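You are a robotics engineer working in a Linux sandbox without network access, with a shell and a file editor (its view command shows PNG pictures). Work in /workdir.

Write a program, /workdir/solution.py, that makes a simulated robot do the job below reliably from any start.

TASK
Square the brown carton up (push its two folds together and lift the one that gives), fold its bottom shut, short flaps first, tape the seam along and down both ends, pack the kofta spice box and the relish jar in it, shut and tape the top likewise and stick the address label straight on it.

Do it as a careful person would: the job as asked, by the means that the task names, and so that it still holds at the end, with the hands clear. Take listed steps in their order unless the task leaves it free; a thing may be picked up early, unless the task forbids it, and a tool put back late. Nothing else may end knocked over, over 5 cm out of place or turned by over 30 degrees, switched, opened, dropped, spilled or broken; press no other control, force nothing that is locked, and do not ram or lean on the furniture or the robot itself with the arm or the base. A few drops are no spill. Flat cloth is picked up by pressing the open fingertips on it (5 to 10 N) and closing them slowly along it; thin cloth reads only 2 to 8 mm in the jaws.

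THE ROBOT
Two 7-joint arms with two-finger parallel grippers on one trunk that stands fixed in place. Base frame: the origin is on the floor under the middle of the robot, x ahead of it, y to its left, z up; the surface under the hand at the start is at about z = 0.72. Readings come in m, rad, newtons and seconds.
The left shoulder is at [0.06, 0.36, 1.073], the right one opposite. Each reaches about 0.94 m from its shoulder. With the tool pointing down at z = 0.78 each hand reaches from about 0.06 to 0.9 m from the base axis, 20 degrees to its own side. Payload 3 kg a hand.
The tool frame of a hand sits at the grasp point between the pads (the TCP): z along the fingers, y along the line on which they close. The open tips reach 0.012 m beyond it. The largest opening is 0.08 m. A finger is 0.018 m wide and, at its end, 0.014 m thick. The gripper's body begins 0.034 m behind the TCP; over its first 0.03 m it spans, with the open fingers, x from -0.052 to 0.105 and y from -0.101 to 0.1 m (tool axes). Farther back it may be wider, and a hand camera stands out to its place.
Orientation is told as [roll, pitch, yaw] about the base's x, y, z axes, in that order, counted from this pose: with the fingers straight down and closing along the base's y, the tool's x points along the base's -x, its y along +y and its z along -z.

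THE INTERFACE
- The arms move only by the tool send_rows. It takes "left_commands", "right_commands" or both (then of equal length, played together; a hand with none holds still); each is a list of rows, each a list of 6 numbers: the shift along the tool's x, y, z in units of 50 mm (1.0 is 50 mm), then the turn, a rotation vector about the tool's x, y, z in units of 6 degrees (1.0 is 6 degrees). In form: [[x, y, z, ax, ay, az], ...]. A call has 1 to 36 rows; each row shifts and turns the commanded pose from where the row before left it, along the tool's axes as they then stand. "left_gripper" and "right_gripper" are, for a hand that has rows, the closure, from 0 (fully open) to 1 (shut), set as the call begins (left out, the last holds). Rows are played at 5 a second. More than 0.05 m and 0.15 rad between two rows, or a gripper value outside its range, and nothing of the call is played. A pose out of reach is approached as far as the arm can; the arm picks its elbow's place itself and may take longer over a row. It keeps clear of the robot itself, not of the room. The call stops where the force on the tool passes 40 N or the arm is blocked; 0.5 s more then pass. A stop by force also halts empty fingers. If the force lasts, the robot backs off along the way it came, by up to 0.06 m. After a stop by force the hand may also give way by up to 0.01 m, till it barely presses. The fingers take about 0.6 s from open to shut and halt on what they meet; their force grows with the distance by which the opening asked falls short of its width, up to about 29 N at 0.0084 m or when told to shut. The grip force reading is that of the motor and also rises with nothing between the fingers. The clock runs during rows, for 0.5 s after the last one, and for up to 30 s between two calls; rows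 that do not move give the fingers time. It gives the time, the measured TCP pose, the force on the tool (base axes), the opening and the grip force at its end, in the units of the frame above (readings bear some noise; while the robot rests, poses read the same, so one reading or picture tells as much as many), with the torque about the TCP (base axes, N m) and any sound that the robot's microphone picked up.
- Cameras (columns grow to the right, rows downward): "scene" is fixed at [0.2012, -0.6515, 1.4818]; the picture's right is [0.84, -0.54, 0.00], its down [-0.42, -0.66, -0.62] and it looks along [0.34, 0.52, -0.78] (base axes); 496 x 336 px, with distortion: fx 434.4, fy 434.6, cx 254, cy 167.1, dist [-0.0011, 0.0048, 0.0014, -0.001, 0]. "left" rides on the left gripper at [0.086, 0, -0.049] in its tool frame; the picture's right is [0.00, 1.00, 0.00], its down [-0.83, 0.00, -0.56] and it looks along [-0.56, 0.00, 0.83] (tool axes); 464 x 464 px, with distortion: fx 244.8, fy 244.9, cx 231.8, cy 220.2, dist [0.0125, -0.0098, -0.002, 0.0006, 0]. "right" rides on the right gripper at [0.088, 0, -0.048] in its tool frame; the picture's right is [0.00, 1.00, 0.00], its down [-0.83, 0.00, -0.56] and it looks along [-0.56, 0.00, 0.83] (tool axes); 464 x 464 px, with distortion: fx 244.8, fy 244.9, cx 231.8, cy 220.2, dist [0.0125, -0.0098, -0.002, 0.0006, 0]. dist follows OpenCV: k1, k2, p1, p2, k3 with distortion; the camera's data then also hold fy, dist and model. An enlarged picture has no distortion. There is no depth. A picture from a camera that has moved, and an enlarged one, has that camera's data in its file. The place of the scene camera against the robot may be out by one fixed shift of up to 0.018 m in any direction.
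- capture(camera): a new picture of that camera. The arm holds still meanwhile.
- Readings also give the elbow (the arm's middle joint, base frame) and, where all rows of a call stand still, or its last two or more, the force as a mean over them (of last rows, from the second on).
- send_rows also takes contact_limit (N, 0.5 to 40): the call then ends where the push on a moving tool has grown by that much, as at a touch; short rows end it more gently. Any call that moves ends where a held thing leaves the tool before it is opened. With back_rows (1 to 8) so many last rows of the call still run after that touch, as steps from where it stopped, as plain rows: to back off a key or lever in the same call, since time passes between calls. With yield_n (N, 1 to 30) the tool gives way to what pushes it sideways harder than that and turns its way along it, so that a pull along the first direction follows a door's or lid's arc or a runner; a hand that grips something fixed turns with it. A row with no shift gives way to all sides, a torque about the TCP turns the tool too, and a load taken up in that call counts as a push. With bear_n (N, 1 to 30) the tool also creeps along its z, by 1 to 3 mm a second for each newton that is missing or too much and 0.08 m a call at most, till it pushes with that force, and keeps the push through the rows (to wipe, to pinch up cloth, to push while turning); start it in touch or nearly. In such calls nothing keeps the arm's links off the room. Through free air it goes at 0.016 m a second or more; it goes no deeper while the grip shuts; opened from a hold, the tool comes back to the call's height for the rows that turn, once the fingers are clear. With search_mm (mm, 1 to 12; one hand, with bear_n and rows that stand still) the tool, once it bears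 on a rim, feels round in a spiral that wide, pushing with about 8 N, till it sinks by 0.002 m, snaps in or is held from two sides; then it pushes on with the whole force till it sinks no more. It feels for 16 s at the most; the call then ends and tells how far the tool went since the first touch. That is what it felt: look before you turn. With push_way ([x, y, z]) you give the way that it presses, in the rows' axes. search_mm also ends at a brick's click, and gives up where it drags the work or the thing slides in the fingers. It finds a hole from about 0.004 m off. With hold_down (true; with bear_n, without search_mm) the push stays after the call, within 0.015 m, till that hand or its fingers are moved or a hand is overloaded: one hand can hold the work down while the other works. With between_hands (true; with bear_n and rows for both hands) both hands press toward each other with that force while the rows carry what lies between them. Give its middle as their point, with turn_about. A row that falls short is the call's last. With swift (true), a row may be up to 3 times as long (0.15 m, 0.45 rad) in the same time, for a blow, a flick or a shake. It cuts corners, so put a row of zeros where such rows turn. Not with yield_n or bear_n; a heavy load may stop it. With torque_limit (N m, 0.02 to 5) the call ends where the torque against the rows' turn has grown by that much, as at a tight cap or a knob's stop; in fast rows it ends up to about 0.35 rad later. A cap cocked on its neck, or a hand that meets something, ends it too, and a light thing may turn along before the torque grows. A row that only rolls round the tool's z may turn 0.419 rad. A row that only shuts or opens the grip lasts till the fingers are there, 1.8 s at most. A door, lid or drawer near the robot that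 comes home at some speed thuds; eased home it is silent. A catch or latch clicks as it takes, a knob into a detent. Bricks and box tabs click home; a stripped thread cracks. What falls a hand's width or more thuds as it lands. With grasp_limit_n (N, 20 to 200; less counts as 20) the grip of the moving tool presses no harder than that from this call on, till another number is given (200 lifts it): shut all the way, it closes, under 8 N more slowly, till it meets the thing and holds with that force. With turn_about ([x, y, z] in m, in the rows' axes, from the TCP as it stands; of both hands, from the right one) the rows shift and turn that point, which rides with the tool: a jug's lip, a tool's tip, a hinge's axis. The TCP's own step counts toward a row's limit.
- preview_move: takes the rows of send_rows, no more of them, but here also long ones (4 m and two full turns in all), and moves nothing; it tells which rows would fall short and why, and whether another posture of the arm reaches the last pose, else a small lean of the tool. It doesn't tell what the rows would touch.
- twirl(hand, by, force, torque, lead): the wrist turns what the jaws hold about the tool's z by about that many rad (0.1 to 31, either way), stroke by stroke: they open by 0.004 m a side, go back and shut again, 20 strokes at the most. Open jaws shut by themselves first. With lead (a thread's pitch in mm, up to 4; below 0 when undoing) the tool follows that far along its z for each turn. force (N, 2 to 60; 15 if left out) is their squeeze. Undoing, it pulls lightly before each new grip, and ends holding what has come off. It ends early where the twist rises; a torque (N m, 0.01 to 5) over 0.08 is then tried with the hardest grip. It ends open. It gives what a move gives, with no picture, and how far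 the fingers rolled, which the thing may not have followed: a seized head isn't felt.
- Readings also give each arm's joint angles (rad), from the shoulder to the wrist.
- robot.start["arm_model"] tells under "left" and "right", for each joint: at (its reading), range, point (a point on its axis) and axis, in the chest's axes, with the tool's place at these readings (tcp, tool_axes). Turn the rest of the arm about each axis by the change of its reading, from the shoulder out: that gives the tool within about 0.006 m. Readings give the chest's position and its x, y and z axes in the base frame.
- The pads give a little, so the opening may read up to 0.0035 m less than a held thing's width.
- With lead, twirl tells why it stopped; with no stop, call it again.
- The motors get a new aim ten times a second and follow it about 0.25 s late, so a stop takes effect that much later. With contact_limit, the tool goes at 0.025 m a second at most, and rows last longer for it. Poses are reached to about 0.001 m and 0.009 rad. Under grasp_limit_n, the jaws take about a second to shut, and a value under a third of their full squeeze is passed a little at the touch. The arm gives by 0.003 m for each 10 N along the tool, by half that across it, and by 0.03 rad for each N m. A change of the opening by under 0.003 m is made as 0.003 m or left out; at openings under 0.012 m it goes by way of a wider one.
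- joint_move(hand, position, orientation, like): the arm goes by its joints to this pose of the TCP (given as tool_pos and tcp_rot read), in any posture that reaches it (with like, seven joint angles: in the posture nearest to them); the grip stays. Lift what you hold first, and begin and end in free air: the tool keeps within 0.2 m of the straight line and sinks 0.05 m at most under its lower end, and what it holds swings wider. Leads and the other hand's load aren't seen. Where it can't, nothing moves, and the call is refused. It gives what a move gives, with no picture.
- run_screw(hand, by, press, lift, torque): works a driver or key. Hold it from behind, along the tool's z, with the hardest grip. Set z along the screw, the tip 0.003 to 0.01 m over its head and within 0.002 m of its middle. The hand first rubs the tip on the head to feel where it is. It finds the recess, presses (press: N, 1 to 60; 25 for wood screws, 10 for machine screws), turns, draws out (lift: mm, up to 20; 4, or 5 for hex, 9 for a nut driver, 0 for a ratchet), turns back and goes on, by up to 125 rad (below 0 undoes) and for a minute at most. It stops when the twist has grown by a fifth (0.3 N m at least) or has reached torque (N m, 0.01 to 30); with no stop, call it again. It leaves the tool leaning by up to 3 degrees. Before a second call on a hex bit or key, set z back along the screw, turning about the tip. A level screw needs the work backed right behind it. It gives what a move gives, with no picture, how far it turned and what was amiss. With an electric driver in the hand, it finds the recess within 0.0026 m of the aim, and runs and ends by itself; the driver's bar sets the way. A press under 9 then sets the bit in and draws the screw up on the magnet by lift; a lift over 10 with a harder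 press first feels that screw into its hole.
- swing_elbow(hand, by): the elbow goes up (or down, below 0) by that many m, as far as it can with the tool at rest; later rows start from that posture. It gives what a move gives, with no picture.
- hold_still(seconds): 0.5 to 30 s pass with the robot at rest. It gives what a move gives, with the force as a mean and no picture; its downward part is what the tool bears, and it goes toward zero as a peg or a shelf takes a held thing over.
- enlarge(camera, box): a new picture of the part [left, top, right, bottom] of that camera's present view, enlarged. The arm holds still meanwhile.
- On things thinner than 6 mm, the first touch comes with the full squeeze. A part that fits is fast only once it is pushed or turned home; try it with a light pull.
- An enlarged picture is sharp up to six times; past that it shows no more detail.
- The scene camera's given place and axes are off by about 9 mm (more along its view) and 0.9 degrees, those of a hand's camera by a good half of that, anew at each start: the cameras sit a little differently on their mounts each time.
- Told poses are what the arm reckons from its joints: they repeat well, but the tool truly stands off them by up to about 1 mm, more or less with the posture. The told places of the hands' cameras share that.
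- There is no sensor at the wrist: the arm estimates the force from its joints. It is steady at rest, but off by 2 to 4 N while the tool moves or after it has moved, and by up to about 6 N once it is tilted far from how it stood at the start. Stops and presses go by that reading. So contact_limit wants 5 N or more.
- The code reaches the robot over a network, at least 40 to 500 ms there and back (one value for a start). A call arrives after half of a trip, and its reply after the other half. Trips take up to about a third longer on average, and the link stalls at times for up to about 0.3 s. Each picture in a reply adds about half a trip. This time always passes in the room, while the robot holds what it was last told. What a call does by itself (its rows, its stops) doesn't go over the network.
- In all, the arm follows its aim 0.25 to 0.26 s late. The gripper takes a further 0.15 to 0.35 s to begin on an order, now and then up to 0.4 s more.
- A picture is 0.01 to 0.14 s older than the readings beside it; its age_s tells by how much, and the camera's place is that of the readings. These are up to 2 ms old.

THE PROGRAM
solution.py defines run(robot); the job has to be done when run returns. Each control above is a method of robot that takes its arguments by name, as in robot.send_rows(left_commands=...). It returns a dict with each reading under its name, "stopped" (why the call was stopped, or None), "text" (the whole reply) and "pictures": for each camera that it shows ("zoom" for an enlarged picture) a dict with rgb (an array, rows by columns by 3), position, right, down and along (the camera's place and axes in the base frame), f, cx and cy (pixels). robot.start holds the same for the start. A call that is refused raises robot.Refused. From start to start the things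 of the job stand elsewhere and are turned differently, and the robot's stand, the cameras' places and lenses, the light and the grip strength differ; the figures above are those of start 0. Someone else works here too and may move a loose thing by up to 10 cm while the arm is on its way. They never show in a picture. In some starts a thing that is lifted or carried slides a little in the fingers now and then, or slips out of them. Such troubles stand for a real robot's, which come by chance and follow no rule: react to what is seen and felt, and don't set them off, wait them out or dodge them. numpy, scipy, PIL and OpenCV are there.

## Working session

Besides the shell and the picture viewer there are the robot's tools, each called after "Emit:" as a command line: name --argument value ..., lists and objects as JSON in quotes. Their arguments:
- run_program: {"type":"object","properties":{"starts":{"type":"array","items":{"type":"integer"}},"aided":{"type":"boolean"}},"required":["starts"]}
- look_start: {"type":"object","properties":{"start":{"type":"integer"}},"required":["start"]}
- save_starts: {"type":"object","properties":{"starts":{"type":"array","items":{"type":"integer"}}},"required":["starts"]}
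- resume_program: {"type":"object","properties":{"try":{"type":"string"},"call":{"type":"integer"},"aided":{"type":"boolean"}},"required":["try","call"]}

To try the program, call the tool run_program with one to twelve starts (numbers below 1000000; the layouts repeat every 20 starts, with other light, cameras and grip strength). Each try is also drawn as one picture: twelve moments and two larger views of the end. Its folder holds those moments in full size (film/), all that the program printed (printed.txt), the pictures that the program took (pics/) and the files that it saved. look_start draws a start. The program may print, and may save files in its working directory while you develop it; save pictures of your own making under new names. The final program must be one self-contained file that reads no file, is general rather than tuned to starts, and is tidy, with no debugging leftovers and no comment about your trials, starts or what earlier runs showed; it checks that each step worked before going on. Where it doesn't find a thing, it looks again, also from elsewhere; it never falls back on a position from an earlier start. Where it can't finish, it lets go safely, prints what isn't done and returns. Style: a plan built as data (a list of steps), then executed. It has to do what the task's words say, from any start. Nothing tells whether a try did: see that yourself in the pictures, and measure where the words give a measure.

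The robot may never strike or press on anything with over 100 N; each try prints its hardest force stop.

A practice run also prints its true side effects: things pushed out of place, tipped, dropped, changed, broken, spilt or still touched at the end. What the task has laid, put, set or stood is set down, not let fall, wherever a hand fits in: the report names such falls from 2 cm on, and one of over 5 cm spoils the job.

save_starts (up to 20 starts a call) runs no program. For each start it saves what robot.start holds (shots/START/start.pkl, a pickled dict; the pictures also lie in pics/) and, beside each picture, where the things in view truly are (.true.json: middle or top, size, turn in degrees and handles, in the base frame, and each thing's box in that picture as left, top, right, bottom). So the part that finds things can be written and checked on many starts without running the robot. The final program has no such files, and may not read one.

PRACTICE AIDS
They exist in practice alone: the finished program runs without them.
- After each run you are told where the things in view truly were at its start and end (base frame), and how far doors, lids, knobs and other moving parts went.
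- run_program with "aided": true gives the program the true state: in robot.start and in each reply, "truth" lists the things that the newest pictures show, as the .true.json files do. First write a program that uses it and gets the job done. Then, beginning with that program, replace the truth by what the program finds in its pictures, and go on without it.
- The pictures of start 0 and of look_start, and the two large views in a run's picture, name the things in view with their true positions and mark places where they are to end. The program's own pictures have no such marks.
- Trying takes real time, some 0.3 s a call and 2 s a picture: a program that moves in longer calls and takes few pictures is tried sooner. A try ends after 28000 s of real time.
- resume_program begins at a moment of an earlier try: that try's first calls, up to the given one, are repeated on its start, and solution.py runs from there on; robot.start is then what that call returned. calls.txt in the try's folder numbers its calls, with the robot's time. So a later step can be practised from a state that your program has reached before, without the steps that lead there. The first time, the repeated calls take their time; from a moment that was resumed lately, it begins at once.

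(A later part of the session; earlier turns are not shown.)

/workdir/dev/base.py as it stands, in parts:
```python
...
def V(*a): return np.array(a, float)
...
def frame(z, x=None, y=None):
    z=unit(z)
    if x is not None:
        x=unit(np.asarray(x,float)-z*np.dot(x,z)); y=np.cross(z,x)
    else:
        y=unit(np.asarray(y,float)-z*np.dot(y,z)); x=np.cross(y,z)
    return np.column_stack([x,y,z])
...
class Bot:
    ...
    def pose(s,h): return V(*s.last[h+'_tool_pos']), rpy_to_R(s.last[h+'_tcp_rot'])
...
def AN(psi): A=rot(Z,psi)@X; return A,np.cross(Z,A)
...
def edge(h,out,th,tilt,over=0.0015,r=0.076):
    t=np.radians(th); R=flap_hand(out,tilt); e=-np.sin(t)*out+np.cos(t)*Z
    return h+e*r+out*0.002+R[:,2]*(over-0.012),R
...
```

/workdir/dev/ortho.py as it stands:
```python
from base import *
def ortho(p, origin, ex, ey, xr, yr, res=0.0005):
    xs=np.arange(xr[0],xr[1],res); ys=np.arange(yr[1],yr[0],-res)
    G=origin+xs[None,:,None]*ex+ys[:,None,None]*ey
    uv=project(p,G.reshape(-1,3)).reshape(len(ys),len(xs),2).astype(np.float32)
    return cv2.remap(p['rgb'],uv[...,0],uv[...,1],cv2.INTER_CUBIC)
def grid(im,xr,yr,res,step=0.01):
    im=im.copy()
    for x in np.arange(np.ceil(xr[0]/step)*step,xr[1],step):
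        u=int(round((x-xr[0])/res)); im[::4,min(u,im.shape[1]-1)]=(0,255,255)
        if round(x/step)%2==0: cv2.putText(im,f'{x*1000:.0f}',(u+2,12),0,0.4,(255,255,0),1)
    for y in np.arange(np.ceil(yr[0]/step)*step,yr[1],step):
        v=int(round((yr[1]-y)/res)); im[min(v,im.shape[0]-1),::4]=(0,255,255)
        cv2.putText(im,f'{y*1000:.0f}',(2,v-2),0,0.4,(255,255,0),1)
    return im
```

View /tmp/m.png

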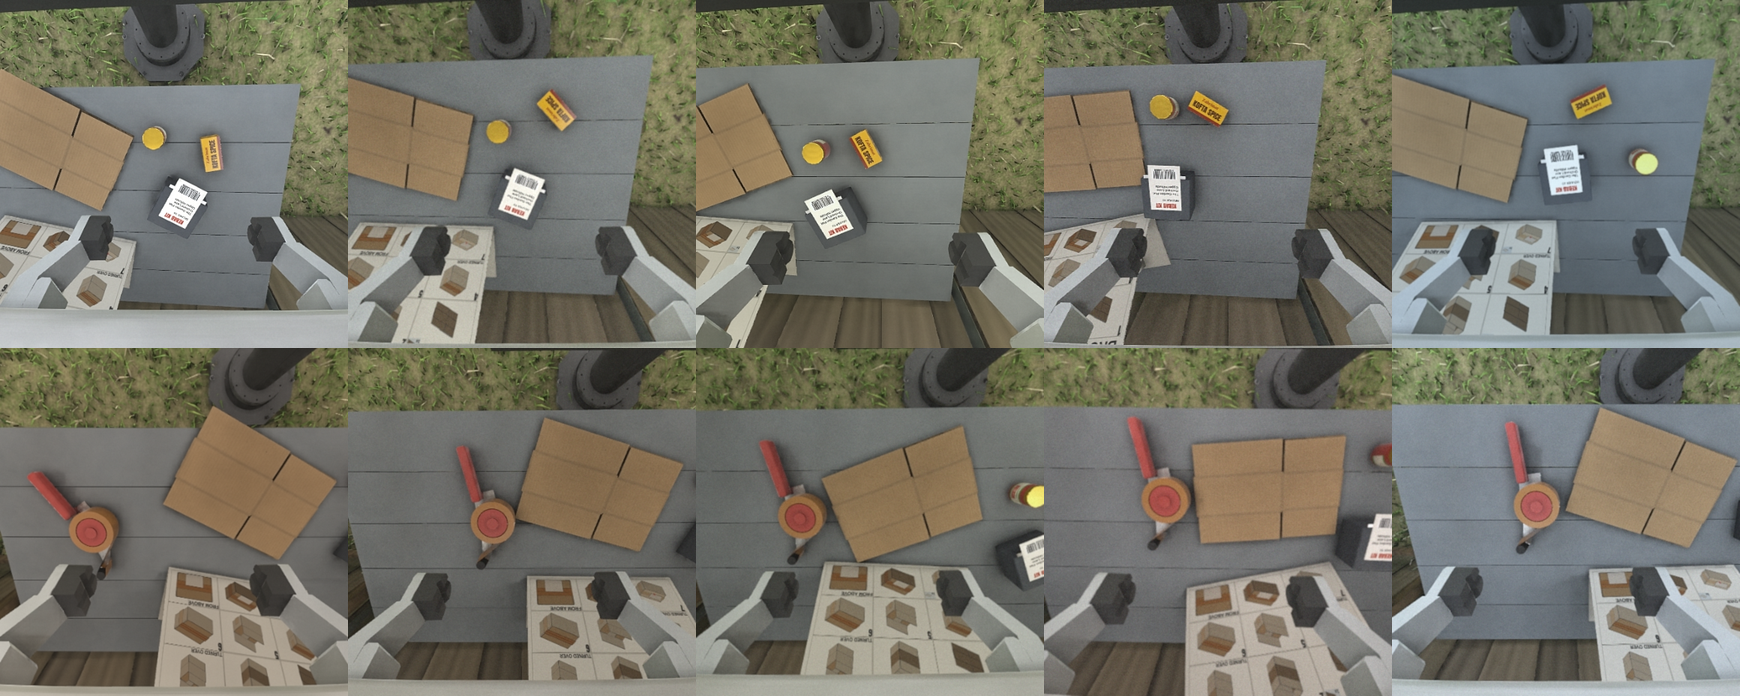

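```bash
mkdir -p /workdir/dev/src; cd /workdir/dev/src; cat > a_geom.py <<'EOF'
"""Erect a flat carton, tape its bottom, pack it, tape its top and label it, with two arms.

The hand cameras find everything; the job is the list PLAN at the end of this file.
Lengths are in metres, angles in degrees, all in the base frame.
"""
from typing import Callable, NamedTuple

import cv2
import numpy as np
from scipy.ndimage import gaussian_filter1d, map_coordinates
from scipy.optimize import least_squares
from scipy.spatial.transform import Rotation

# ---------------------------------------------------------------- dimensions

TABLE = 0.72
LENGTH, WIDTH, HEIGHT, FLAP, CARD = 0.22, 0.15, 0.101, 0.076, 0.0035   # carton, inside
SIDE, END = WIDTH / 2 + CARD, LENGTH / 2 + CARD          # outer faces, from the middle
SIDE_HINGE, END_HINGE = SIDE - CARD / 2, END - CARD / 2
SHORT_DROP = 0.004                                       # short flaps hinge lower than long ones
RIM_INVERTED = TABLE + FLAP + HEIGHT                     # upper hinges when it stands on its flaps
RIM_UPRIGHT = TABLE + HEIGHT + 0.0015
FLOOR = 0.0075                                           # two layers of flap
JAR_RADIUS, JAR_HEIGHT = 0.026, 0.064
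BOX_SIZE = np.array([0.085, 0.045, 0.040])
LABEL_LENGTH, LABEL_WIDTH, LABEL_Z = 0.114, 0.076, TABLE + 0.075
TIP = 0.012                                              # fingertips beyond the TCP
SHOULDER = {"left": np.array([0.06, 0.36, 1.073]), "right": np.array([0.06, -0.36, 1.073])}
HANDS = ("left", "right")


class Trouble(Exception):
    """Something did not go as planned."""


# ---------------------------------------------------------------- geometry

X, Y, Z = np.eye(3)
FINGERS_DOWN = np.diag([-1.0, 1.0, -1.0])


def vec(*values):
    return np.array(values, float)


def unit(v):
    return v / np.linalg.norm(v)


def sin(angle):
    return np.sin(np.radians(angle))


def cos(angle):
    return np.cos(np.radians(angle))


def turn(axis, angle):
    return Rotation.from_rotvec(unit(axis) * np.radians(angle)).as_matrix()


def heading(yaw):
    return vec(cos(yaw), sin(yaw), 0)


def yaw_of(way):
    return np.degrees(np.arctan2(way[1], way[0]))


def wrap(angle, period=360):
    return (angle + period / 2) % period - period / 2


class Pose(NamedTuple):
    """Place and axes of a tool."""
    p: np.ndarray
    R: np.ndarray

    def moved(self, shift):
        return Pose(self.p + shift, self.R)

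    def raised(self, rise):
        return self.moved(Z * rise)

    def at_height(self, z):
        return self.raised(z - self.p[2])


class Place(NamedTuple):
    """Where a thing stands on the table; `along` is its long axis."""
    x: float
    y: float
    yaw: float = 0.0

    @property
    def along(self):
        return heading(self.yaw)

    @property
    def across(self):
        return heading(self.yaw + 90)

    @property
    def axes(self):
        return np.column_stack([self.along, self.across, Z])

    def at(self, along=0.0, across=0.0, z=TABLE):
        return vec(self.x, self.y, z) + self.along * along + self.across * across

    def shifted(self, along, across=0.0, yaw=0.0):
        return Place(*self.at(along, across)[:2], self.yaw + yaw)

    def distance(self, other):
        return np.hypot(self.x - other.x, self.y - other.y)


def hand_axes(camera_way, lean_way=None, lean=0.0):
    """Tool axes: fingers down and the camera towards camera_way, then leaned towards lean_way."""
    upright = np.column_stack([camera_way, np.cross(-Z, camera_way), -Z])
    return turn(np.cross(Z, camera_way if lean_way is None else lean_way), lean) @ upright


def tip_at(point, R):
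    """The pose that has the middle of the fingertips' end face at the point."""
    return Pose(point - R[:, 2] * TIP, R)


def touching(point, normal, R):
    """The pose in which the leading edge of the shut fingertips touches a surface at the point."""
    lead = np.clip(8 * (R.T @ -normal)[:2], -1, 1) * (0.009, 0.014)
    return Pose(point - R @ vec(*lead, TIP), R)


def flap_ways(out, angle):
    """Direction from the hinge to the edge, and the outer normal, of a flap folded in by the angle."""
    return Z * cos(angle) - out * sin(angle), out * cos(angle) + Z * sin(angle)


class Block(NamedTuple):
    """A box in space."""
    centre: np.ndarray
    axes: np.ndarray
    half: np.ndarray

    @classmethod
    def spanning(cls, origin, axes, *ranges):
        low, high = np.array(ranges, float).T
        return cls(origin + axes @ (low + high) / 2, axes, (high - low) / 2)

    @classmethod
    def standing(cls, place, *ranges):
        return cls.spanning(place.at(), place.axes, *ranges)

    def distance(self, points):
        beyond = np.abs((points - self.centre) @ self.axes) - self.half
        return np.linalg.norm(np.maximum(beyond, 0), axis=-1) + np.minimum(beyond.max(-1), 0)

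    def points(self, spacing=0.016):
        lines = [np.linspace(-h, h, int(np.ceil(2 * h / spacing)) + 1) for h in self.half]
        grid = np.stack(np.meshgrid(*lines), -1).reshape(-1, 3)
        return self.centre + grid[np.isclose(np.abs(grid), self.half).any(1)] @ self.axes.T

    def faces(self):
        u, v, w = (self.axes * self.half).T
        return [quad(self.centre + s * c - a - b, 2 * a, 2 * b)
                for a, b, c in ((u, v, w), (v, w, u), (w, u, v)) for s in (-1, 1)]


def quad(corner, one, other):
    return np.array([corner, corner + one, corner + one + other, corner + other])


def disc(centre, radius, corners=20):
    angles = np.arange(corners) * 360 / corners
    return centre + radius * np.column_stack([cos(angles), sin(angles), 0 * angles])

EOF
cat > c_view.py <<'EOF'

# ---------------------------------------------------------------- pictures

class View:
    """An undistorted hand-camera picture, with colours relative to the table's grey."""

    def __init__(self, picture, mount, grey=None):
        self.focal = vec(picture["f"], picture.get("fy", picture["f"]))
        self.middle = vec(picture["cx"], picture["cy"])
        lens = np.array([[self.focal[0], 0, self.middle[0]], [0, self.focal[1], self.middle[1]], [0, 0, 1]])
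        rgb = cv2.undistort(np.ascontiguousarray(picture["rgb"]), lens, np.asarray(picture.get("dist", np.zeros(5))))
        self.size = vec(*rgb.shape[1::-1])
        self.told_place = np.asarray(picture["position"], float)
        self.told_axes = np.column_stack([picture["right"], picture["down"], picture["along"]])
        self.mount = mount
        self.grey = self.commonest_grey(rgb) if grey is None else grey
        self.rgb = rgb.astype(np.float32) / self.grey.astype(np.float32)
        r, g, b = np.moveaxis(cv2.GaussianBlur(self.rgb, (0, 0), 0.9) + 0.02, -1, 0)
        self.redness, self.yellowness, self.light = np.log(r / g), np.log(g / b), (r + g + b) / 3
        self.free = np.ones(r.shape, bool)          # not hidden by the hand or anything in it

    @staticmethod
    def commonest_grey(rgb):
        pixels = cv2.blur(rgb, (5, 5))[:290:3, ::3].reshape(-1, 3).astype(float) + 1
        pixels = pixels[(np.ptp(pixels, axis=1) < 0.26 * pixels.max(1)) & (pixels[:, 0] < 1.1 * pixels[:, 2])]
        grey = np.median(pixels, axis=0)
        return np.median(pixels[np.abs(pixels / grey - 1).max(1) < 0.25], axis=0)

    def camera(self, mount=None):
        mount = self.mount if mount is None else mount
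        return self.told_place + self.told_axes @ mount[:3], self.told_axes @ Rotation.from_rotvec(mount[3:]).as_matrix()

    def project(self, points, mount=None):
        place, axes = self.camera(mount)
        local = (points - place) @ axes
        return self.middle + self.focal * local[..., :2] / np.maximum(local[..., 2:], 0.01)

    def silhouette(self, faces, grow=0):
        mask = np.zeros(self.light.shape, np.uint8)
        for face in faces:
            cv2.fillConvexPoly(mask, np.rint(self.project(face) * 16).astype(np.int32), 1, shift=4)
        if grow:
            mask = (cv2.dilate if grow > 0 else cv2.erode)(mask, np.ones((2 * abs(grow) + 1,) * 2, np.uint8))
        return mask > 0

    def hide(self, blocks):
        self.free &= ~self.silhouette([face for block in blocks for face in block.faces()], 3)

    def sample(self, image, points):
        """The image's values at points in space; NaN where the view doesn't show them."""
        pixels = np.clip(self.project(points), -9, 9999).astype(np.float32)
        shown = np.where(self.free, image, np.nan).astype(np.float32)
        return cv2.remap(shown, pixels[..., 0], pixels[..., 1], cv2.INTER_LINEAR, borderValue=np.nan)

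    def share(self, mask, faces):
        """The part of the faces' picture that the mask covers."""
        region = self.silhouette(faces) & self.free
        return mask[region].mean() if region.sum() > 12 else np.nan

    @property
    def neutral(self):
        return (np.abs(self.redness) < 0.08) & (np.abs(self.yellowness) < 0.11)

    @property
    def table(self):
        return self.neutral & (self.light > 0.6) & (self.light < 1.3)

    @property
    def card(self):
        return (self.redness > 0.11) & (self.redness < 0.31) & (self.yellowness > 0.14) & (self.yellowness < 0.46)

    @property
    def brown(self):
        return (self.redness > 0.1) & (self.redness < 0.65) & (self.yellowness > 0.12)

    @property
    def yellow(self):
        glare = (self.light > 1.4) & (self.yellowness > 0.33)
        return (self.redness > -0.05) & (self.redness < 0.55) & ((self.yellowness > 0.56) & (self.light > 0.75) | glare)

    @property
    def red(self):
        return (self.redness > 0.42) & (self.yellowness < 0.45 * self.redness)

    @property
    def white(self):
        return (self.light > 1.5) & (np.abs(self.redness) < 0.15) & (np.abs(self.yellowness) < 0.2)

    @property
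    def warmth(self):
        return self.rgb[..., 0] - self.rgb[..., 2]


class Outline(NamedTuple):
    """How a thing stands out: its faces from its parameters, and (signal, inside, outside) from a view."""
    faces: Callable
    contrast: Callable


class EdgeMatch:
    """Points on an outline's silhouette, each paired with the nearest fitting edge in one view."""

    def __init__(self, view, outline, values, reach):
        self.view, self.outline = view, outline
        faces = outline.faces(values)
        covered = view.silhouette(faces)
        ends, parts, normals, first = [], [], [], 0
        for face in faces:
            corners = view.project(face)
            for k, corner in enumerate(corners):
                step = corners[(k + 1) % len(face)] - corner
                length = np.linalg.norm(step)
                if 1.5 < length < 1500:
                    normal = vec(step[1], -step[0]) / length
                    normal *= np.sign(normal @ (corner - corners.mean(0)))
                    count = max(1, int(length / 5))
                    parts += list((np.arange(count) + 0.5) / count)
                    ends += [(first + k, first + (k + 1) % len(face))] * count
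                    normals += [normal] * count
            first += len(face)
        self.ends, self.parts = np.array(ends, int).reshape(-1, 2), np.array(parts)[:, None]
        self.normals = np.array(normals).reshape(-1, 2)
        self.targets = view.project(self.points(faces))
        self.keep((self.targets > 4).all(1) & (self.targets < view.size - 5).all(1))
        self.keep(~self.look(covered, vec(1.8))[:, 0] & ~self.look(covered, vec(4))[:, 0]
                  & self.look(view.free, vec(-3, 3)).all(1))
        self.expected = len(self.parts)

        signal, inside, outside = outline.contrast(view)
        steps = np.arange(-reach - 1, reach + 1.1, 0.5)
        fall = -gaussian_filter1d(self.look(signal, steps), 1.6, axis=1, order=1, mode="nearest")
        fits = self.look(inside & view.free, steps - 2.5) & self.look(outside & view.free, steps + 2.5)
        fits &= (fall > np.roll(fall, 1, 1)) & (fall >= np.roll(fall, -1, 1)) & (np.abs(steps) <= reach) & (fall > 0.008)
        best = np.clip(np.argmax(fits * fall / (1 + np.abs(steps) / reach), axis=1), 1, len(steps) - 2)
        before, peak, after = (fall[np.arange(len(best)), best + k] for k in (-1, 0, 1))
        offsets = steps[best] + 0.25 * (after - before) / np.maximum(2 * peak - before - after, 1e-9)
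        self.targets = self.targets + self.normals * offsets[:, None]
        self.keep(fits.any(1))

    def keep(self, chosen):
        self.ends, self.parts, self.normals, self.targets = (
            a[chosen] for a in (self.ends, self.parts, self.normals, self.targets))

    def look(self, image, steps):
        pixels = self.targets[:, None] + self.normals[:, None] * steps[None, :, None]
        return map_coordinates(image, [pixels[..., 1], pixels[..., 0]], order=int(image.dtype != bool), mode="nearest")

    def points(self, faces):
        corners = np.concatenate(faces)
        return corners[self.ends[:, 0]] * (1 - self.parts) + corners[self.ends[:, 1]] * self.parts

    def misses(self, faces, mount=None):
        return ((self.view.project(self.points(faces), mount) - self.targets) * self.normals).sum(1)


def fit_outline(views, outline, guess, spread, reaches=(12, 7, 4, 2.5, 2.5)):
    """Parameters that lay the outline on the views' edges, and the part of it that found its edge."""
    guess, spread = np.asarray(guess, float), np.asarray(spread, float)
    steps = np.zeros(len(guess))
    for reach in reaches:
        matches = [EdgeMatch(view, outline, guess + steps * spread, reach) for view in views]

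        def misses(s):
            faces = outline.faces(guess + s * spread)
            return np.concatenate([match.misses(faces) for match in matches] + [s])
        result = least_squares(misses, steps, loss="cauchy", f_scale=reach / 4, max_nfev=8)
        steps = result.x
    found = (np.abs(result.fun[:-len(steps)]) < 1.2).sum()
    return guess + steps * spread, found / max(20, sum(match.expected for match in matches))


def fit_mount(views, things):
    """The camera's offset on its mount (shift, turn) that makes its views of the things agree."""
    spread = np.concatenate([vec(0.005, 0.005, 0.005, 0.008, 0.008, 0.008)] + [vec(0.05, 0.05, 20)] * len(things))
    guess = np.concatenate([views[0].mount] + [place for _, place in things])
    steps = np.zeros(len(guess))
    for reach in (12, 8, 5, 3, 2.5):
        values = guess + steps * spread
        for view in views:
            view.mount = values[:6]
        matches = [[EdgeMatch(view, outline, place, reach) for view in views]
                   for (outline, _), place in zip(things, values[6:].reshape(-1, 3))]

        def misses(s):
            trial = guess + s * spread
            shapes = [outline.faces(place) for (outline, _), place in zip(things, trial[6:].reshape(-1, 3))]
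            return np.concatenate([m.misses(faces, trial[:6]) for row, faces in zip(matches, shapes) for m in row] + [s])
        steps = least_squares(misses, steps, loss="cauchy", f_scale=reach / 4, max_nfev=8).x
    for view in views:
        view.mount = (guess + steps * spread)[:6]
    return views[0].mount


class Chart:
    """A grid over a level area, to lay views on."""

    def __init__(self, xs, ys, cell):
        self.cell = cell
        self.grid = np.stack(np.meshgrid(np.arange(*xs, cell), np.arange(*ys, cell), [0.0], indexing="ij"), -1)[:, :, 0]

    def mean(self, views, colour, z):
        """How much of the colour the views show on the level z; NaN where none shows it."""
        layers = np.array([view.sample(colour(view), self.grid + Z * z) for view in views])
        count = np.isfinite(layers).sum(0)
        return np.where(count > 0, np.nansum(layers, 0) / np.maximum(count, 1), np.nan)

    def best_place(self, chart, faces, yaws, rim=0.008):
        """The place where the flat shape is best filled and least surrounded by the charted colour."""
        half = int((max(np.abs(face[:, :2]).max() for face in faces(Place(0, 0))) * 1.5 + rim) / self.cell)
        chart = np.nan_to_num(chart.astype(np.float32), nan=0.25)
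        best = (-np.inf, None)
        for yaw in yaws:
            shape = np.zeros((2 * half + 1,) * 2, np.uint8)
            for face in faces(Place(0, 0, yaw)):
                cv2.fillConvexPoly(shape, np.rint((face[:, 1::-1] / self.cell + half) * 16).astype(np.int32), 1, shift=4)
            ring = cv2.dilate(shape, np.ones((3, 3), np.uint8), iterations=int(np.ceil(rim / self.cell))) - shape
            score = cv2.filter2D(chart, -1, (shape / shape.sum() - 0.7 * ring / ring.sum()).astype(np.float32),
                                 borderType=cv2.BORDER_CONSTANT)
            top = np.unravel_index(score.argmax(), score.shape)
            if score[top] > best[0]:
                best = (score[top], Place(*self.grid[top][:2], yaw))
        return best[1], best[0]

EOF
cd ..; python3 - <<'EOF'
import pickle,numpy as np
from base import *
from ortho import *
p,T=pickle.load(open('../runs/052_start7/R4.pkl','rb')); g=T['red tape gun']; A,N=AN(g['yaw']); c=V(*g['centre']); c[2]=0.773
a=grid(ortho(p,c,A,N,(-0.17,0.17),(-0.08,0.08),0.0004),(-0.17,0.17),(-0.08,0.08),0.0004)
p,T=pickle.load(open('../runs/052_start7/L1.pkl','rb')); g=T['address label']; A,N=AN(g['yaw']+90); c=V(*g['centre'])
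b=grid(ortho(p,c,A,N,(-0.17,0.17),(-0.08,0.08),0.0004),(-0.17,0.17),(-0.08,0.08),0.0004)
Image.fromarray(np.vstack([a,b])).save('/tmp/m.png'); print(T['label feeder'],T['leaflet'],T['address label'])
for k in range(10):
    T=pickle.load(open(f'../runs/052_start{k}/L3.pkl','rb'))[1]; print(k,T['red tape gun']['centre'],T['red tape gun']['yaw'],T['leaflet']['centre'],T['leaflet']['yaw'])
EOF
```

```text
{'name': 'label feeder', 'centre': [0.613, -0.025, 0.757], 'size': [0.12, 0.118, 0.075], 'yaw': -92.0, 'tilt': 0, 'foot_top_z': [0.72, 0.795]} {'name': 'leaflet', 'centre': [0.831, -0.281, 0.853], 'size': [0.42, 0.193, 0.265], 'yaw': -77.0, 'tilt': 0, 'foot_top_z': [0.72, 0.985]} {'name': 'address label', 'centre': [0.587, -0.024, 0.795], 'size': [0.076, 0.114, 0.0], 'yaw': -92.0, 'tilt': 0, 'foot_top_z': [0.794, 0.796]}
0 [0.571, -0.652, 0.749] 35.0 [0.855, -0.246, 0.853] -101.0
1 [0.514, -0.606, 0.749] 10.0 [0.899, -0.25, 0.853] -90.0
2 [0.529, -0.511, 0.749] 12.0 [0.842, -0.198, 0.853] -91.0
3 [0.464, -0.556, 0.749] 10.0 [0.849, -0.2, 0.853] -90.0
4 [0.518, -0.606, 0.749] 13.0 [0.807, -0.348, 0.853] -93.0
5 [0.589, -0.467, 0.749] 4.0 [0.893, -0.073, 0.853] -89.0Traceback (most recent call last):
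  File "<stdin>", line 10, in <module>
KeyError: 'leaflet'
```

View /tmp/m.png

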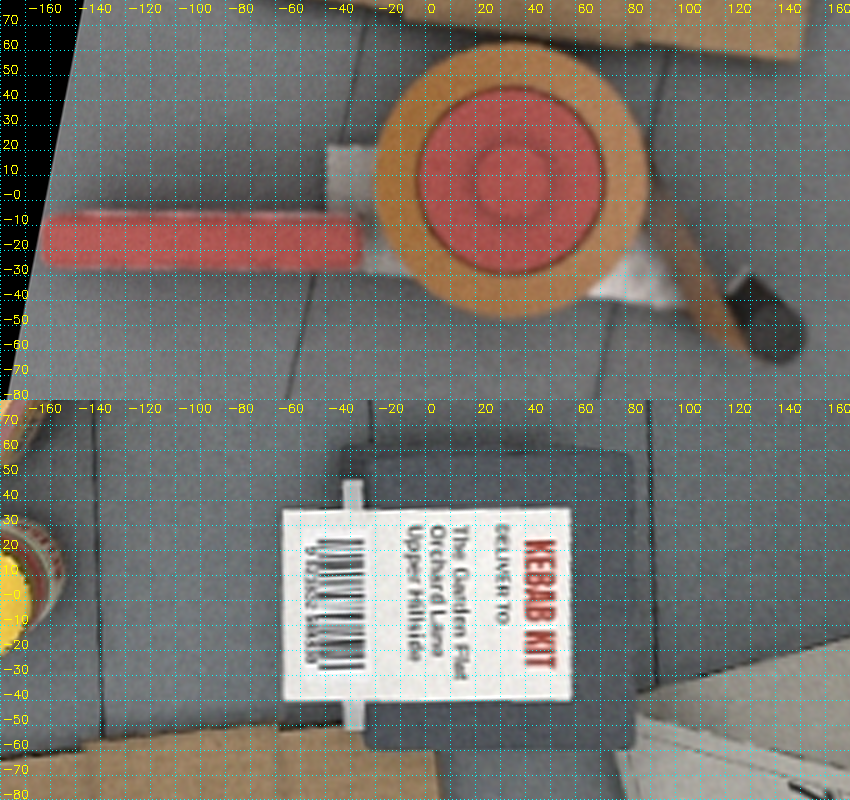

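```bash
cd /workdir/dev/src; cat > d_things.py <<'EOF'

# ---------------------------------------------------------------- shapes of the things

OPEN, SHUT = (0, 0, 0, 0), (90, 90, 90, 90)      # flap angles: right side, far end, left side, near end
GUN_ROLLER = vec(0.1412, -0.0502, 0)             # gun axes: handle to nose, towards the blade, up when it lies
GUN_ROLL = vec(0.036, 0.009, 0)
GUN_HANDLE = ((-0.153, -0.019), (-0.0282, -0.0062), (-0.015, 0.015))
GUN_Z, ROLLER_RADIUS, ROLL_RADIUS, HUB_RADIUS, ROLL_HALF = TABLE + 0.029, 0.0123, 0.0535, 0.037, 0.025
LEAFLET_WIDTH, LEAFLET_HEIGHT, LEAFLET_LEAN = 0.42, 0.32, 35


def hand_blocks(pose, opening=0.0, whole=True):
    """The gripper, and with `whole` its camera and wrist too, as boxes."""
    gap = opening / 2
    spans = [((-0.02, 0.02), (-0.102, 0.102), (-0.105 if whole else -0.06, -0.034))]
    for s in (-1, 1):
        spans += [((-0.01, 0.01), sorted((s * gap, s * (gap + 0.015))), (-0.008, TIP)),
                  ((-0.011, 0.011), sorted((s * (gap + 0.002), s * (gap + 0.027))), (-0.036, -0.008))]
    if whole:
        spans += [((-0.052, -0.02), (-0.017, 0.017), (-0.08, -0.045)), ((0.078, 0.115), (-0.016, 0.016), (-0.083, -0.05)),
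                  ((0.02, 0.09), (-0.01, 0.01), (-0.13, -0.083)), ((-0.046, 0.046), (-0.046, 0.046), (-0.27, -0.105))]
    return [Block.spanning(pose.p, pose.R, *span) for span in spans]


def tube_faces(origin, along, across, tube, shear, lower, upper):
    """Both faces of the four walls and eight flaps; the origin is the middle of the first wall's inner face."""
    slant = WIDTH * (along * cos(shear) + across * sin(shear))
    start = origin - along * LENGTH / 2
    ring = [start, start + along * LENGTH, start + along * LENGTH + slant, start + slant, start]
    sense = np.cross(along, across)
    faces = []
    for k in range(4):
        span = ring[k + 1] - ring[k]
        way = unit(span)
        out = np.cross(way, sense)
        half = HEIGHT / 2 - SHORT_DROP * (k % 2)
        gap = way * (0.003 if k % 2 else 0.001)
        middle = ring[k] + out * CARD / 2
        for side in (-CARD / 2, CARD / 2):
            faces.append(quad(middle + out * side - tube * half, span, tube * 2 * half))
            for end, angle in ((-tube, lower[k]), (tube, upper[k])):
                normal = out * cos(angle) + end * sin(angle)
                faces.append(quad(middle + end * half + gap + normal * side, span - 2 * gap,
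                                  FLAP * (end * cos(angle) - out * sin(angle))))
    return faces


def lying_faces(values):
    """The carton on a long wall: that wall's place, then how far it is opened."""
    place = Place(*values[:3])
    shear = values[3] if len(values) > 3 else 2.0
    return tube_faces(place.at(z=TABLE + CARD), place.along, Z, place.across, shear, OPEN, OPEN)


def standing_faces(values, rim):
    """The carton with its upper hinges at `rim`: place, angle between the walls, the four upper flaps."""
    place, shear = Place(*values[:3]), values[3]
    origin = place.at(-WIDTH / 2 * cos(shear), -WIDTH / 2 * sin(shear), rim - HEIGHT / 2)
    return tube_faces(origin, place.along, place.across, Z, shear, OPEN if rim == RIM_INVERTED else SHUT, values[4:8])


def label_faces(values, z=LABEL_Z):
    place = Place(*values[:3])
    return [quad(place.at(-LABEL_LENGTH / 2, -LABEL_WIDTH / 2, z), place.along * LABEL_LENGTH, place.across * LABEL_WIDTH)]


def leaflet_faces(values):
    place = Place(*values[:3])
    slope = place.along * sin(LEAFLET_LEAN) + Z * cos(LEAFLET_LEAN)
    return [quad(place.at(0, -LEAFLET_WIDTH / 2), place.across * LEAFLET_WIDTH, slope * LEAFLET_HEIGHT)]


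def lid_faces(values):
    return [disc(vec(values[0], values[1], TABLE + JAR_HEIGHT - drop), JAR_RADIUS - inset)
            for drop, inset in ((0, 0.001), (0.006, 0), (0.012, 0))]


def gun_faces(centre, axes):
    """The gun's red parts: handle and hub."""
    hub = centre + disc(GUN_ROLL + Z * ROLL_HALF, HUB_RADIUS, 28) @ axes.T
    return Block.spanning(centre, axes, *GUN_HANDLE).faces() + [hub]


def blocks_of(name, place):
    """A thing on the table as boxes to keep clear of."""
    if name == "jar":
        return [Block.standing(place.shifted(0, 0, yaw), (-0.026, 0.026), (-0.014, 0.014), (0, JAR_HEIGHT))
                for yaw in (0, 60, 120)]
    if name == "box":
        return [Block(place.at(z=TABLE + BOX_SIZE[2] / 2), place.axes, BOX_SIZE / 2)]
    if name == "gun":
        roll = place.shifted(*GUN_ROLL[:2])
        return ([Block.standing(roll.shifted(0, 0, yaw), (-0.054, 0.054), (-0.023, 0.023), (0, 0.058)) for yaw in (0, 45, 90, 135)]
                + [Block.standing(place, *GUN_HANDLE[:2], (0, 0.045)), Block.standing(place, (0.08, 0.155), (-0.063, -0.015), (0, 0.056))])
    if name == "label":
        return [Block.standing(place, (-0.033, 0.086), (-0.06, 0.06), (0, 0.075)),
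                Block.standing(place, (-0.057, -0.033), (-0.038, 0.038), (0.06, 0.076))]
    axes = turn(place.across, LEAFLET_LEAN) @ place.axes
    return [Block.spanning(place.at(), axes, (0, 0.05), (-LEAFLET_WIDTH / 2, LEAFLET_WIDTH / 2), (0, LEAFLET_HEIGHT))]


def card_contrast(view):
    return view.warmth, view.brown, view.neutral


def pale(view):
    mask = (view.light > 1.22) & (np.abs(view.redness) < 0.13) & (np.abs(view.yellowness) < 0.22) & view.free
    return cv2.morphologyEx(mask.astype(np.uint8), cv2.MORPH_CLOSE, np.ones((25, 25), np.uint8)) > 0


def filled(mask, size):
    return cv2.morphologyEx(mask.astype(np.uint8), cv2.MORPH_CLOSE, np.ones((size, size), np.uint8)) > 0


LYING = Outline(lying_faces, card_contrast)
LABEL = Outline(label_faces, lambda v: (v.rgb.min(2), v.white, ~v.white))
LEAFLET = Outline(leaflet_faces, lambda v: (v.light, pale(v), v.table))
JAR = Outline(lid_faces, lambda v: (v.rgb[..., 1] - v.rgb[..., 2], v.yellow, ~v.yellow))
BOX = Outline(lambda values: blocks_of("box", Place(*values))[0].faces(),
              lambda v: (v.warmth, v.brown | v.red | v.yellow, v.neutral))
GUN = Outline(lambda values: gun_faces(Place(*values).at(z=GUN_Z), Place(*values).axes),
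              lambda v: (v.rgb[..., 0] - 2 * v.rgb[..., 1] + 0.8 * v.rgb[..., 2], v.red, ~v.red))


class Looks(NamedTuple):
    """How to search for a thing: its colour, the level and shape that show it, the yaws it may have."""
    outline: Outline
    colour: Callable
    z: float
    shape: Callable
    yaws: range
    least_score: float


LOOKS = {
    "flat": Looks(LYING, lambda v: v.card, TABLE + 0.008, lying_faces, range(-140, -39, 4), 0.5),
    "label": Looks(LABEL, lambda v: filled(v.white, 7), LABEL_Z, label_faces, range(-60, 61, 6), 0.5),
    "leaflet": Looks(LEAFLET, pale, TABLE + 0.01,
                     lambda p: [quad(p.at(0, -LEAFLET_WIDTH / 2), p.across * LEAFLET_WIDTH, p.along * 0.06)], range(-24, 25, 4), 0.3),
    "jar": Looks(JAR, lambda v: v.yellow, TABLE + JAR_HEIGHT - 0.003, lid_faces, range(1), 0.5),
    "box": Looks(BOX, lambda v: filled(v.yellow, 7), TABLE + BOX_SIZE[2], BOX.faces, range(0, 180, 10), 0.45),
    "gun": Looks(GUN, lambda v: v.red, TABLE + 0.05, GUN.faces, range(-90, 91, 5), 0.45),
}


def find(name, views, xs=(0.2, 1.0), ys=(-0.9, 0.6), known=()):
    """The thing's place within the area, apart from the known (name, place) things; None if it isn't there."""
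    looks = LOOKS[name]
    chart = Chart(xs, ys, 0.006 if name in ("flat", "leaflet") else 0.003)
    colour = chart.mean(views, looks.colour, looks.z)
    for other in known:
        for block in blocks_of(*other):
            colour[block.distance(chart.grid + Z * block.centre[2]) < 0.002] = 0
    for _ in range(3):
        place, score = chart.best_place(colour, looks.shape, looks.yaws)
        if score < looks.least_score:
            break
        values, found = fit_outline(views, looks.outline, place, (0.02, 0.02, 10), (7, 4, 2.5, 2.5))
        if found > 0.4:
            return Place(*values)
        colour[np.hypot(chart.grid[..., 0] - place.x, chart.grid[..., 1] - place.y) < 0.035] = 0
    return None


def find_table(views):
    """The table's front left corner, with `along` pointing away from the front edge."""
    chart = Chart((0.2, 0.8), (-0.7, 0.75), 0.004)
    grey = chart.mean(views, lambda v: v.table, TABLE)
    points, grey = chart.grid[np.isfinite(grey)], grey[np.isfinite(grey)]

    def sharpest_rise(positions, values):
        bins = ((positions - positions.min()) / chart.cell).astype(int)
        profile = np.bincount(bins, values) / np.maximum(np.bincount(bins), 20)
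        rise = gaussian_filter1d(profile, 2, order=1, mode="nearest") * (np.cumsum(profile) < 8)
        return rise.max(), positions.min() + chart.cell * (rise.argmax() + 0.5)

    (_, front), yaw = max((sharpest_rise(points @ heading(yaw), grey), yaw) for yaw in np.arange(-12, 12.1, 0.5))
    strip = np.abs(points @ heading(yaw) - front - 0.16) < 0.14
    _, left = sharpest_rise(points[strip] @ heading(yaw - 90), grey[strip])
    return Place(*(heading(yaw) * front + heading(yaw - 90) * left)[:2], yaw)

EOF
cd ..; cat > lib.py <<'EOF'
import glob,pickle,sys,time
exec(''.join(open(f).read() for f in sorted(glob.glob('/workdir/dev/src/[a-y]_*.py'))))
np.set_printoptions(precision=4, suppress=True, linewidth=200)
CAM_P=vec(0.087,0,-0.0485); CAM_R=np.column_stack([vec(0,1,0),vec(-0.8265,0,-0.563),vec(-0.563,0,0.8265)])
def mkview(p,mount=None,grey=None,opening=0.08):
    v=View(p,np.zeros(6) if mount is None else mount,grey); R=v.told_axes@CAM_R.T; v.hide(hand_blocks(Pose(v.told_place-R@CAM_P,R),opening,False)); return v
def true_place(T,name):
    n,d={'flat':('brown carton',0),'label':('address label',90),'jar':('relish jar',0),'box':('kofta spice box',0),'gun':('red tape gun',0),'leaflet':('leaflet',90)}[name]
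    if n not in T: return None
    p=Place(*T[n]['centre'][:2],T[n]['yaw']+d)
    return p.shifted(-0.0965) if name=='leaflet' else p
def err(name,p,t):
    if p is None: return f'{name}:NONE'
    if t is None: return f'{name}:?'
    d=t.axes.T@(p.at()-t.at())*1000
    return f'{name}:{d[0]:.1f},{d[1]:.1f},'+('' if name=='jar' else f'{wrap(p.yaw-t.yaw,180):.1f}')
def draw(v,faces,im=None,col=(0,255,0),sc=1):
    if im is None: im=cv2.resize(np.clip(v.rgb*120,0,255).astype(np.uint8),None,fx=sc,fy=sc,interpolation=cv2.INTER_CUBIC)
    for f in faces: cv2.polylines(im,[np.rint(((v.project(f)+.5)*sc-.5)*16).astype(np.int32)],True,col,1,cv2.LINE_AA,4)
    return im
def save(ims,cols=3,name='/tmp/m.png'):
    ims=list(ims)+[ims[0]*0]*(-len(ims)%cols)
    cv2.imwrite(name,np.vstack([np.hstack(ims[i:i+cols]) for i in range(0,len(ims),cols)])[...,::-1])
EOF
cat > v2.py <<'EOF'
from lib import *
for k in range(10):
    t0=time.time(); d=f'../runs/052_start{k}/'; T=pickle.load(open(d+'L3.pkl','rb'))[1]
    V={}
    for h in 'LR':
        ps=[pickle.load(open(d+f'{h}{i}.pkl','rb'))[0] for i in range(4)]
        v0=mkview(ps[0]); V[h]=[v0]+[mkview(p,grey=v0.grey) for p in ps[1:]]
    allv=V['L']+V['R']
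    flat=find('flat',V['R']); label=find('label',V['L'])
    s=f"{k} raw {err('flat',flat,true_place(T,'flat'))} {err('label',label,true_place(T,'label'))}"
    for h in 'LR':
        m=fit_mount(V[h],[(LYING,flat),(LABEL,label)]); s+=f' {h}{(m*1000).round(1)}'
    print(s); s='   '; known=[]
    for n,vs in (('flat',V['R']),('flat',V['L']),('label',V['L']),('jar',V['L']),('box',V['L']),('gun',V['R']),('leaflet',allv)):
        p=find(n,vs,known=known if n=='box' else ()); s+=' '+err(n,p,true_place(T,n))
        if n=='jar' and p: known=[(n,p)]
    print(s,np.round(find_table(allv),3),f'{time.time()-t0:.0f}s')
EOF
python3 v2.py
```

```text
Traceback (most recent call last):
  File "/workdir/dev/v2.py", line 12, in <module>
    m=fit_mount(V[h],[(LYING,flat),(LABEL,label)]); s+=f' {h}{(m*1000).round(1)}'
  File "<string>", line 351, in fit_mount
ValueError: all the input arrays must have same number of dimensions, but the array at index 0 has 1 dimension(s) and the array at index 1 has 0 dimension(s)
```

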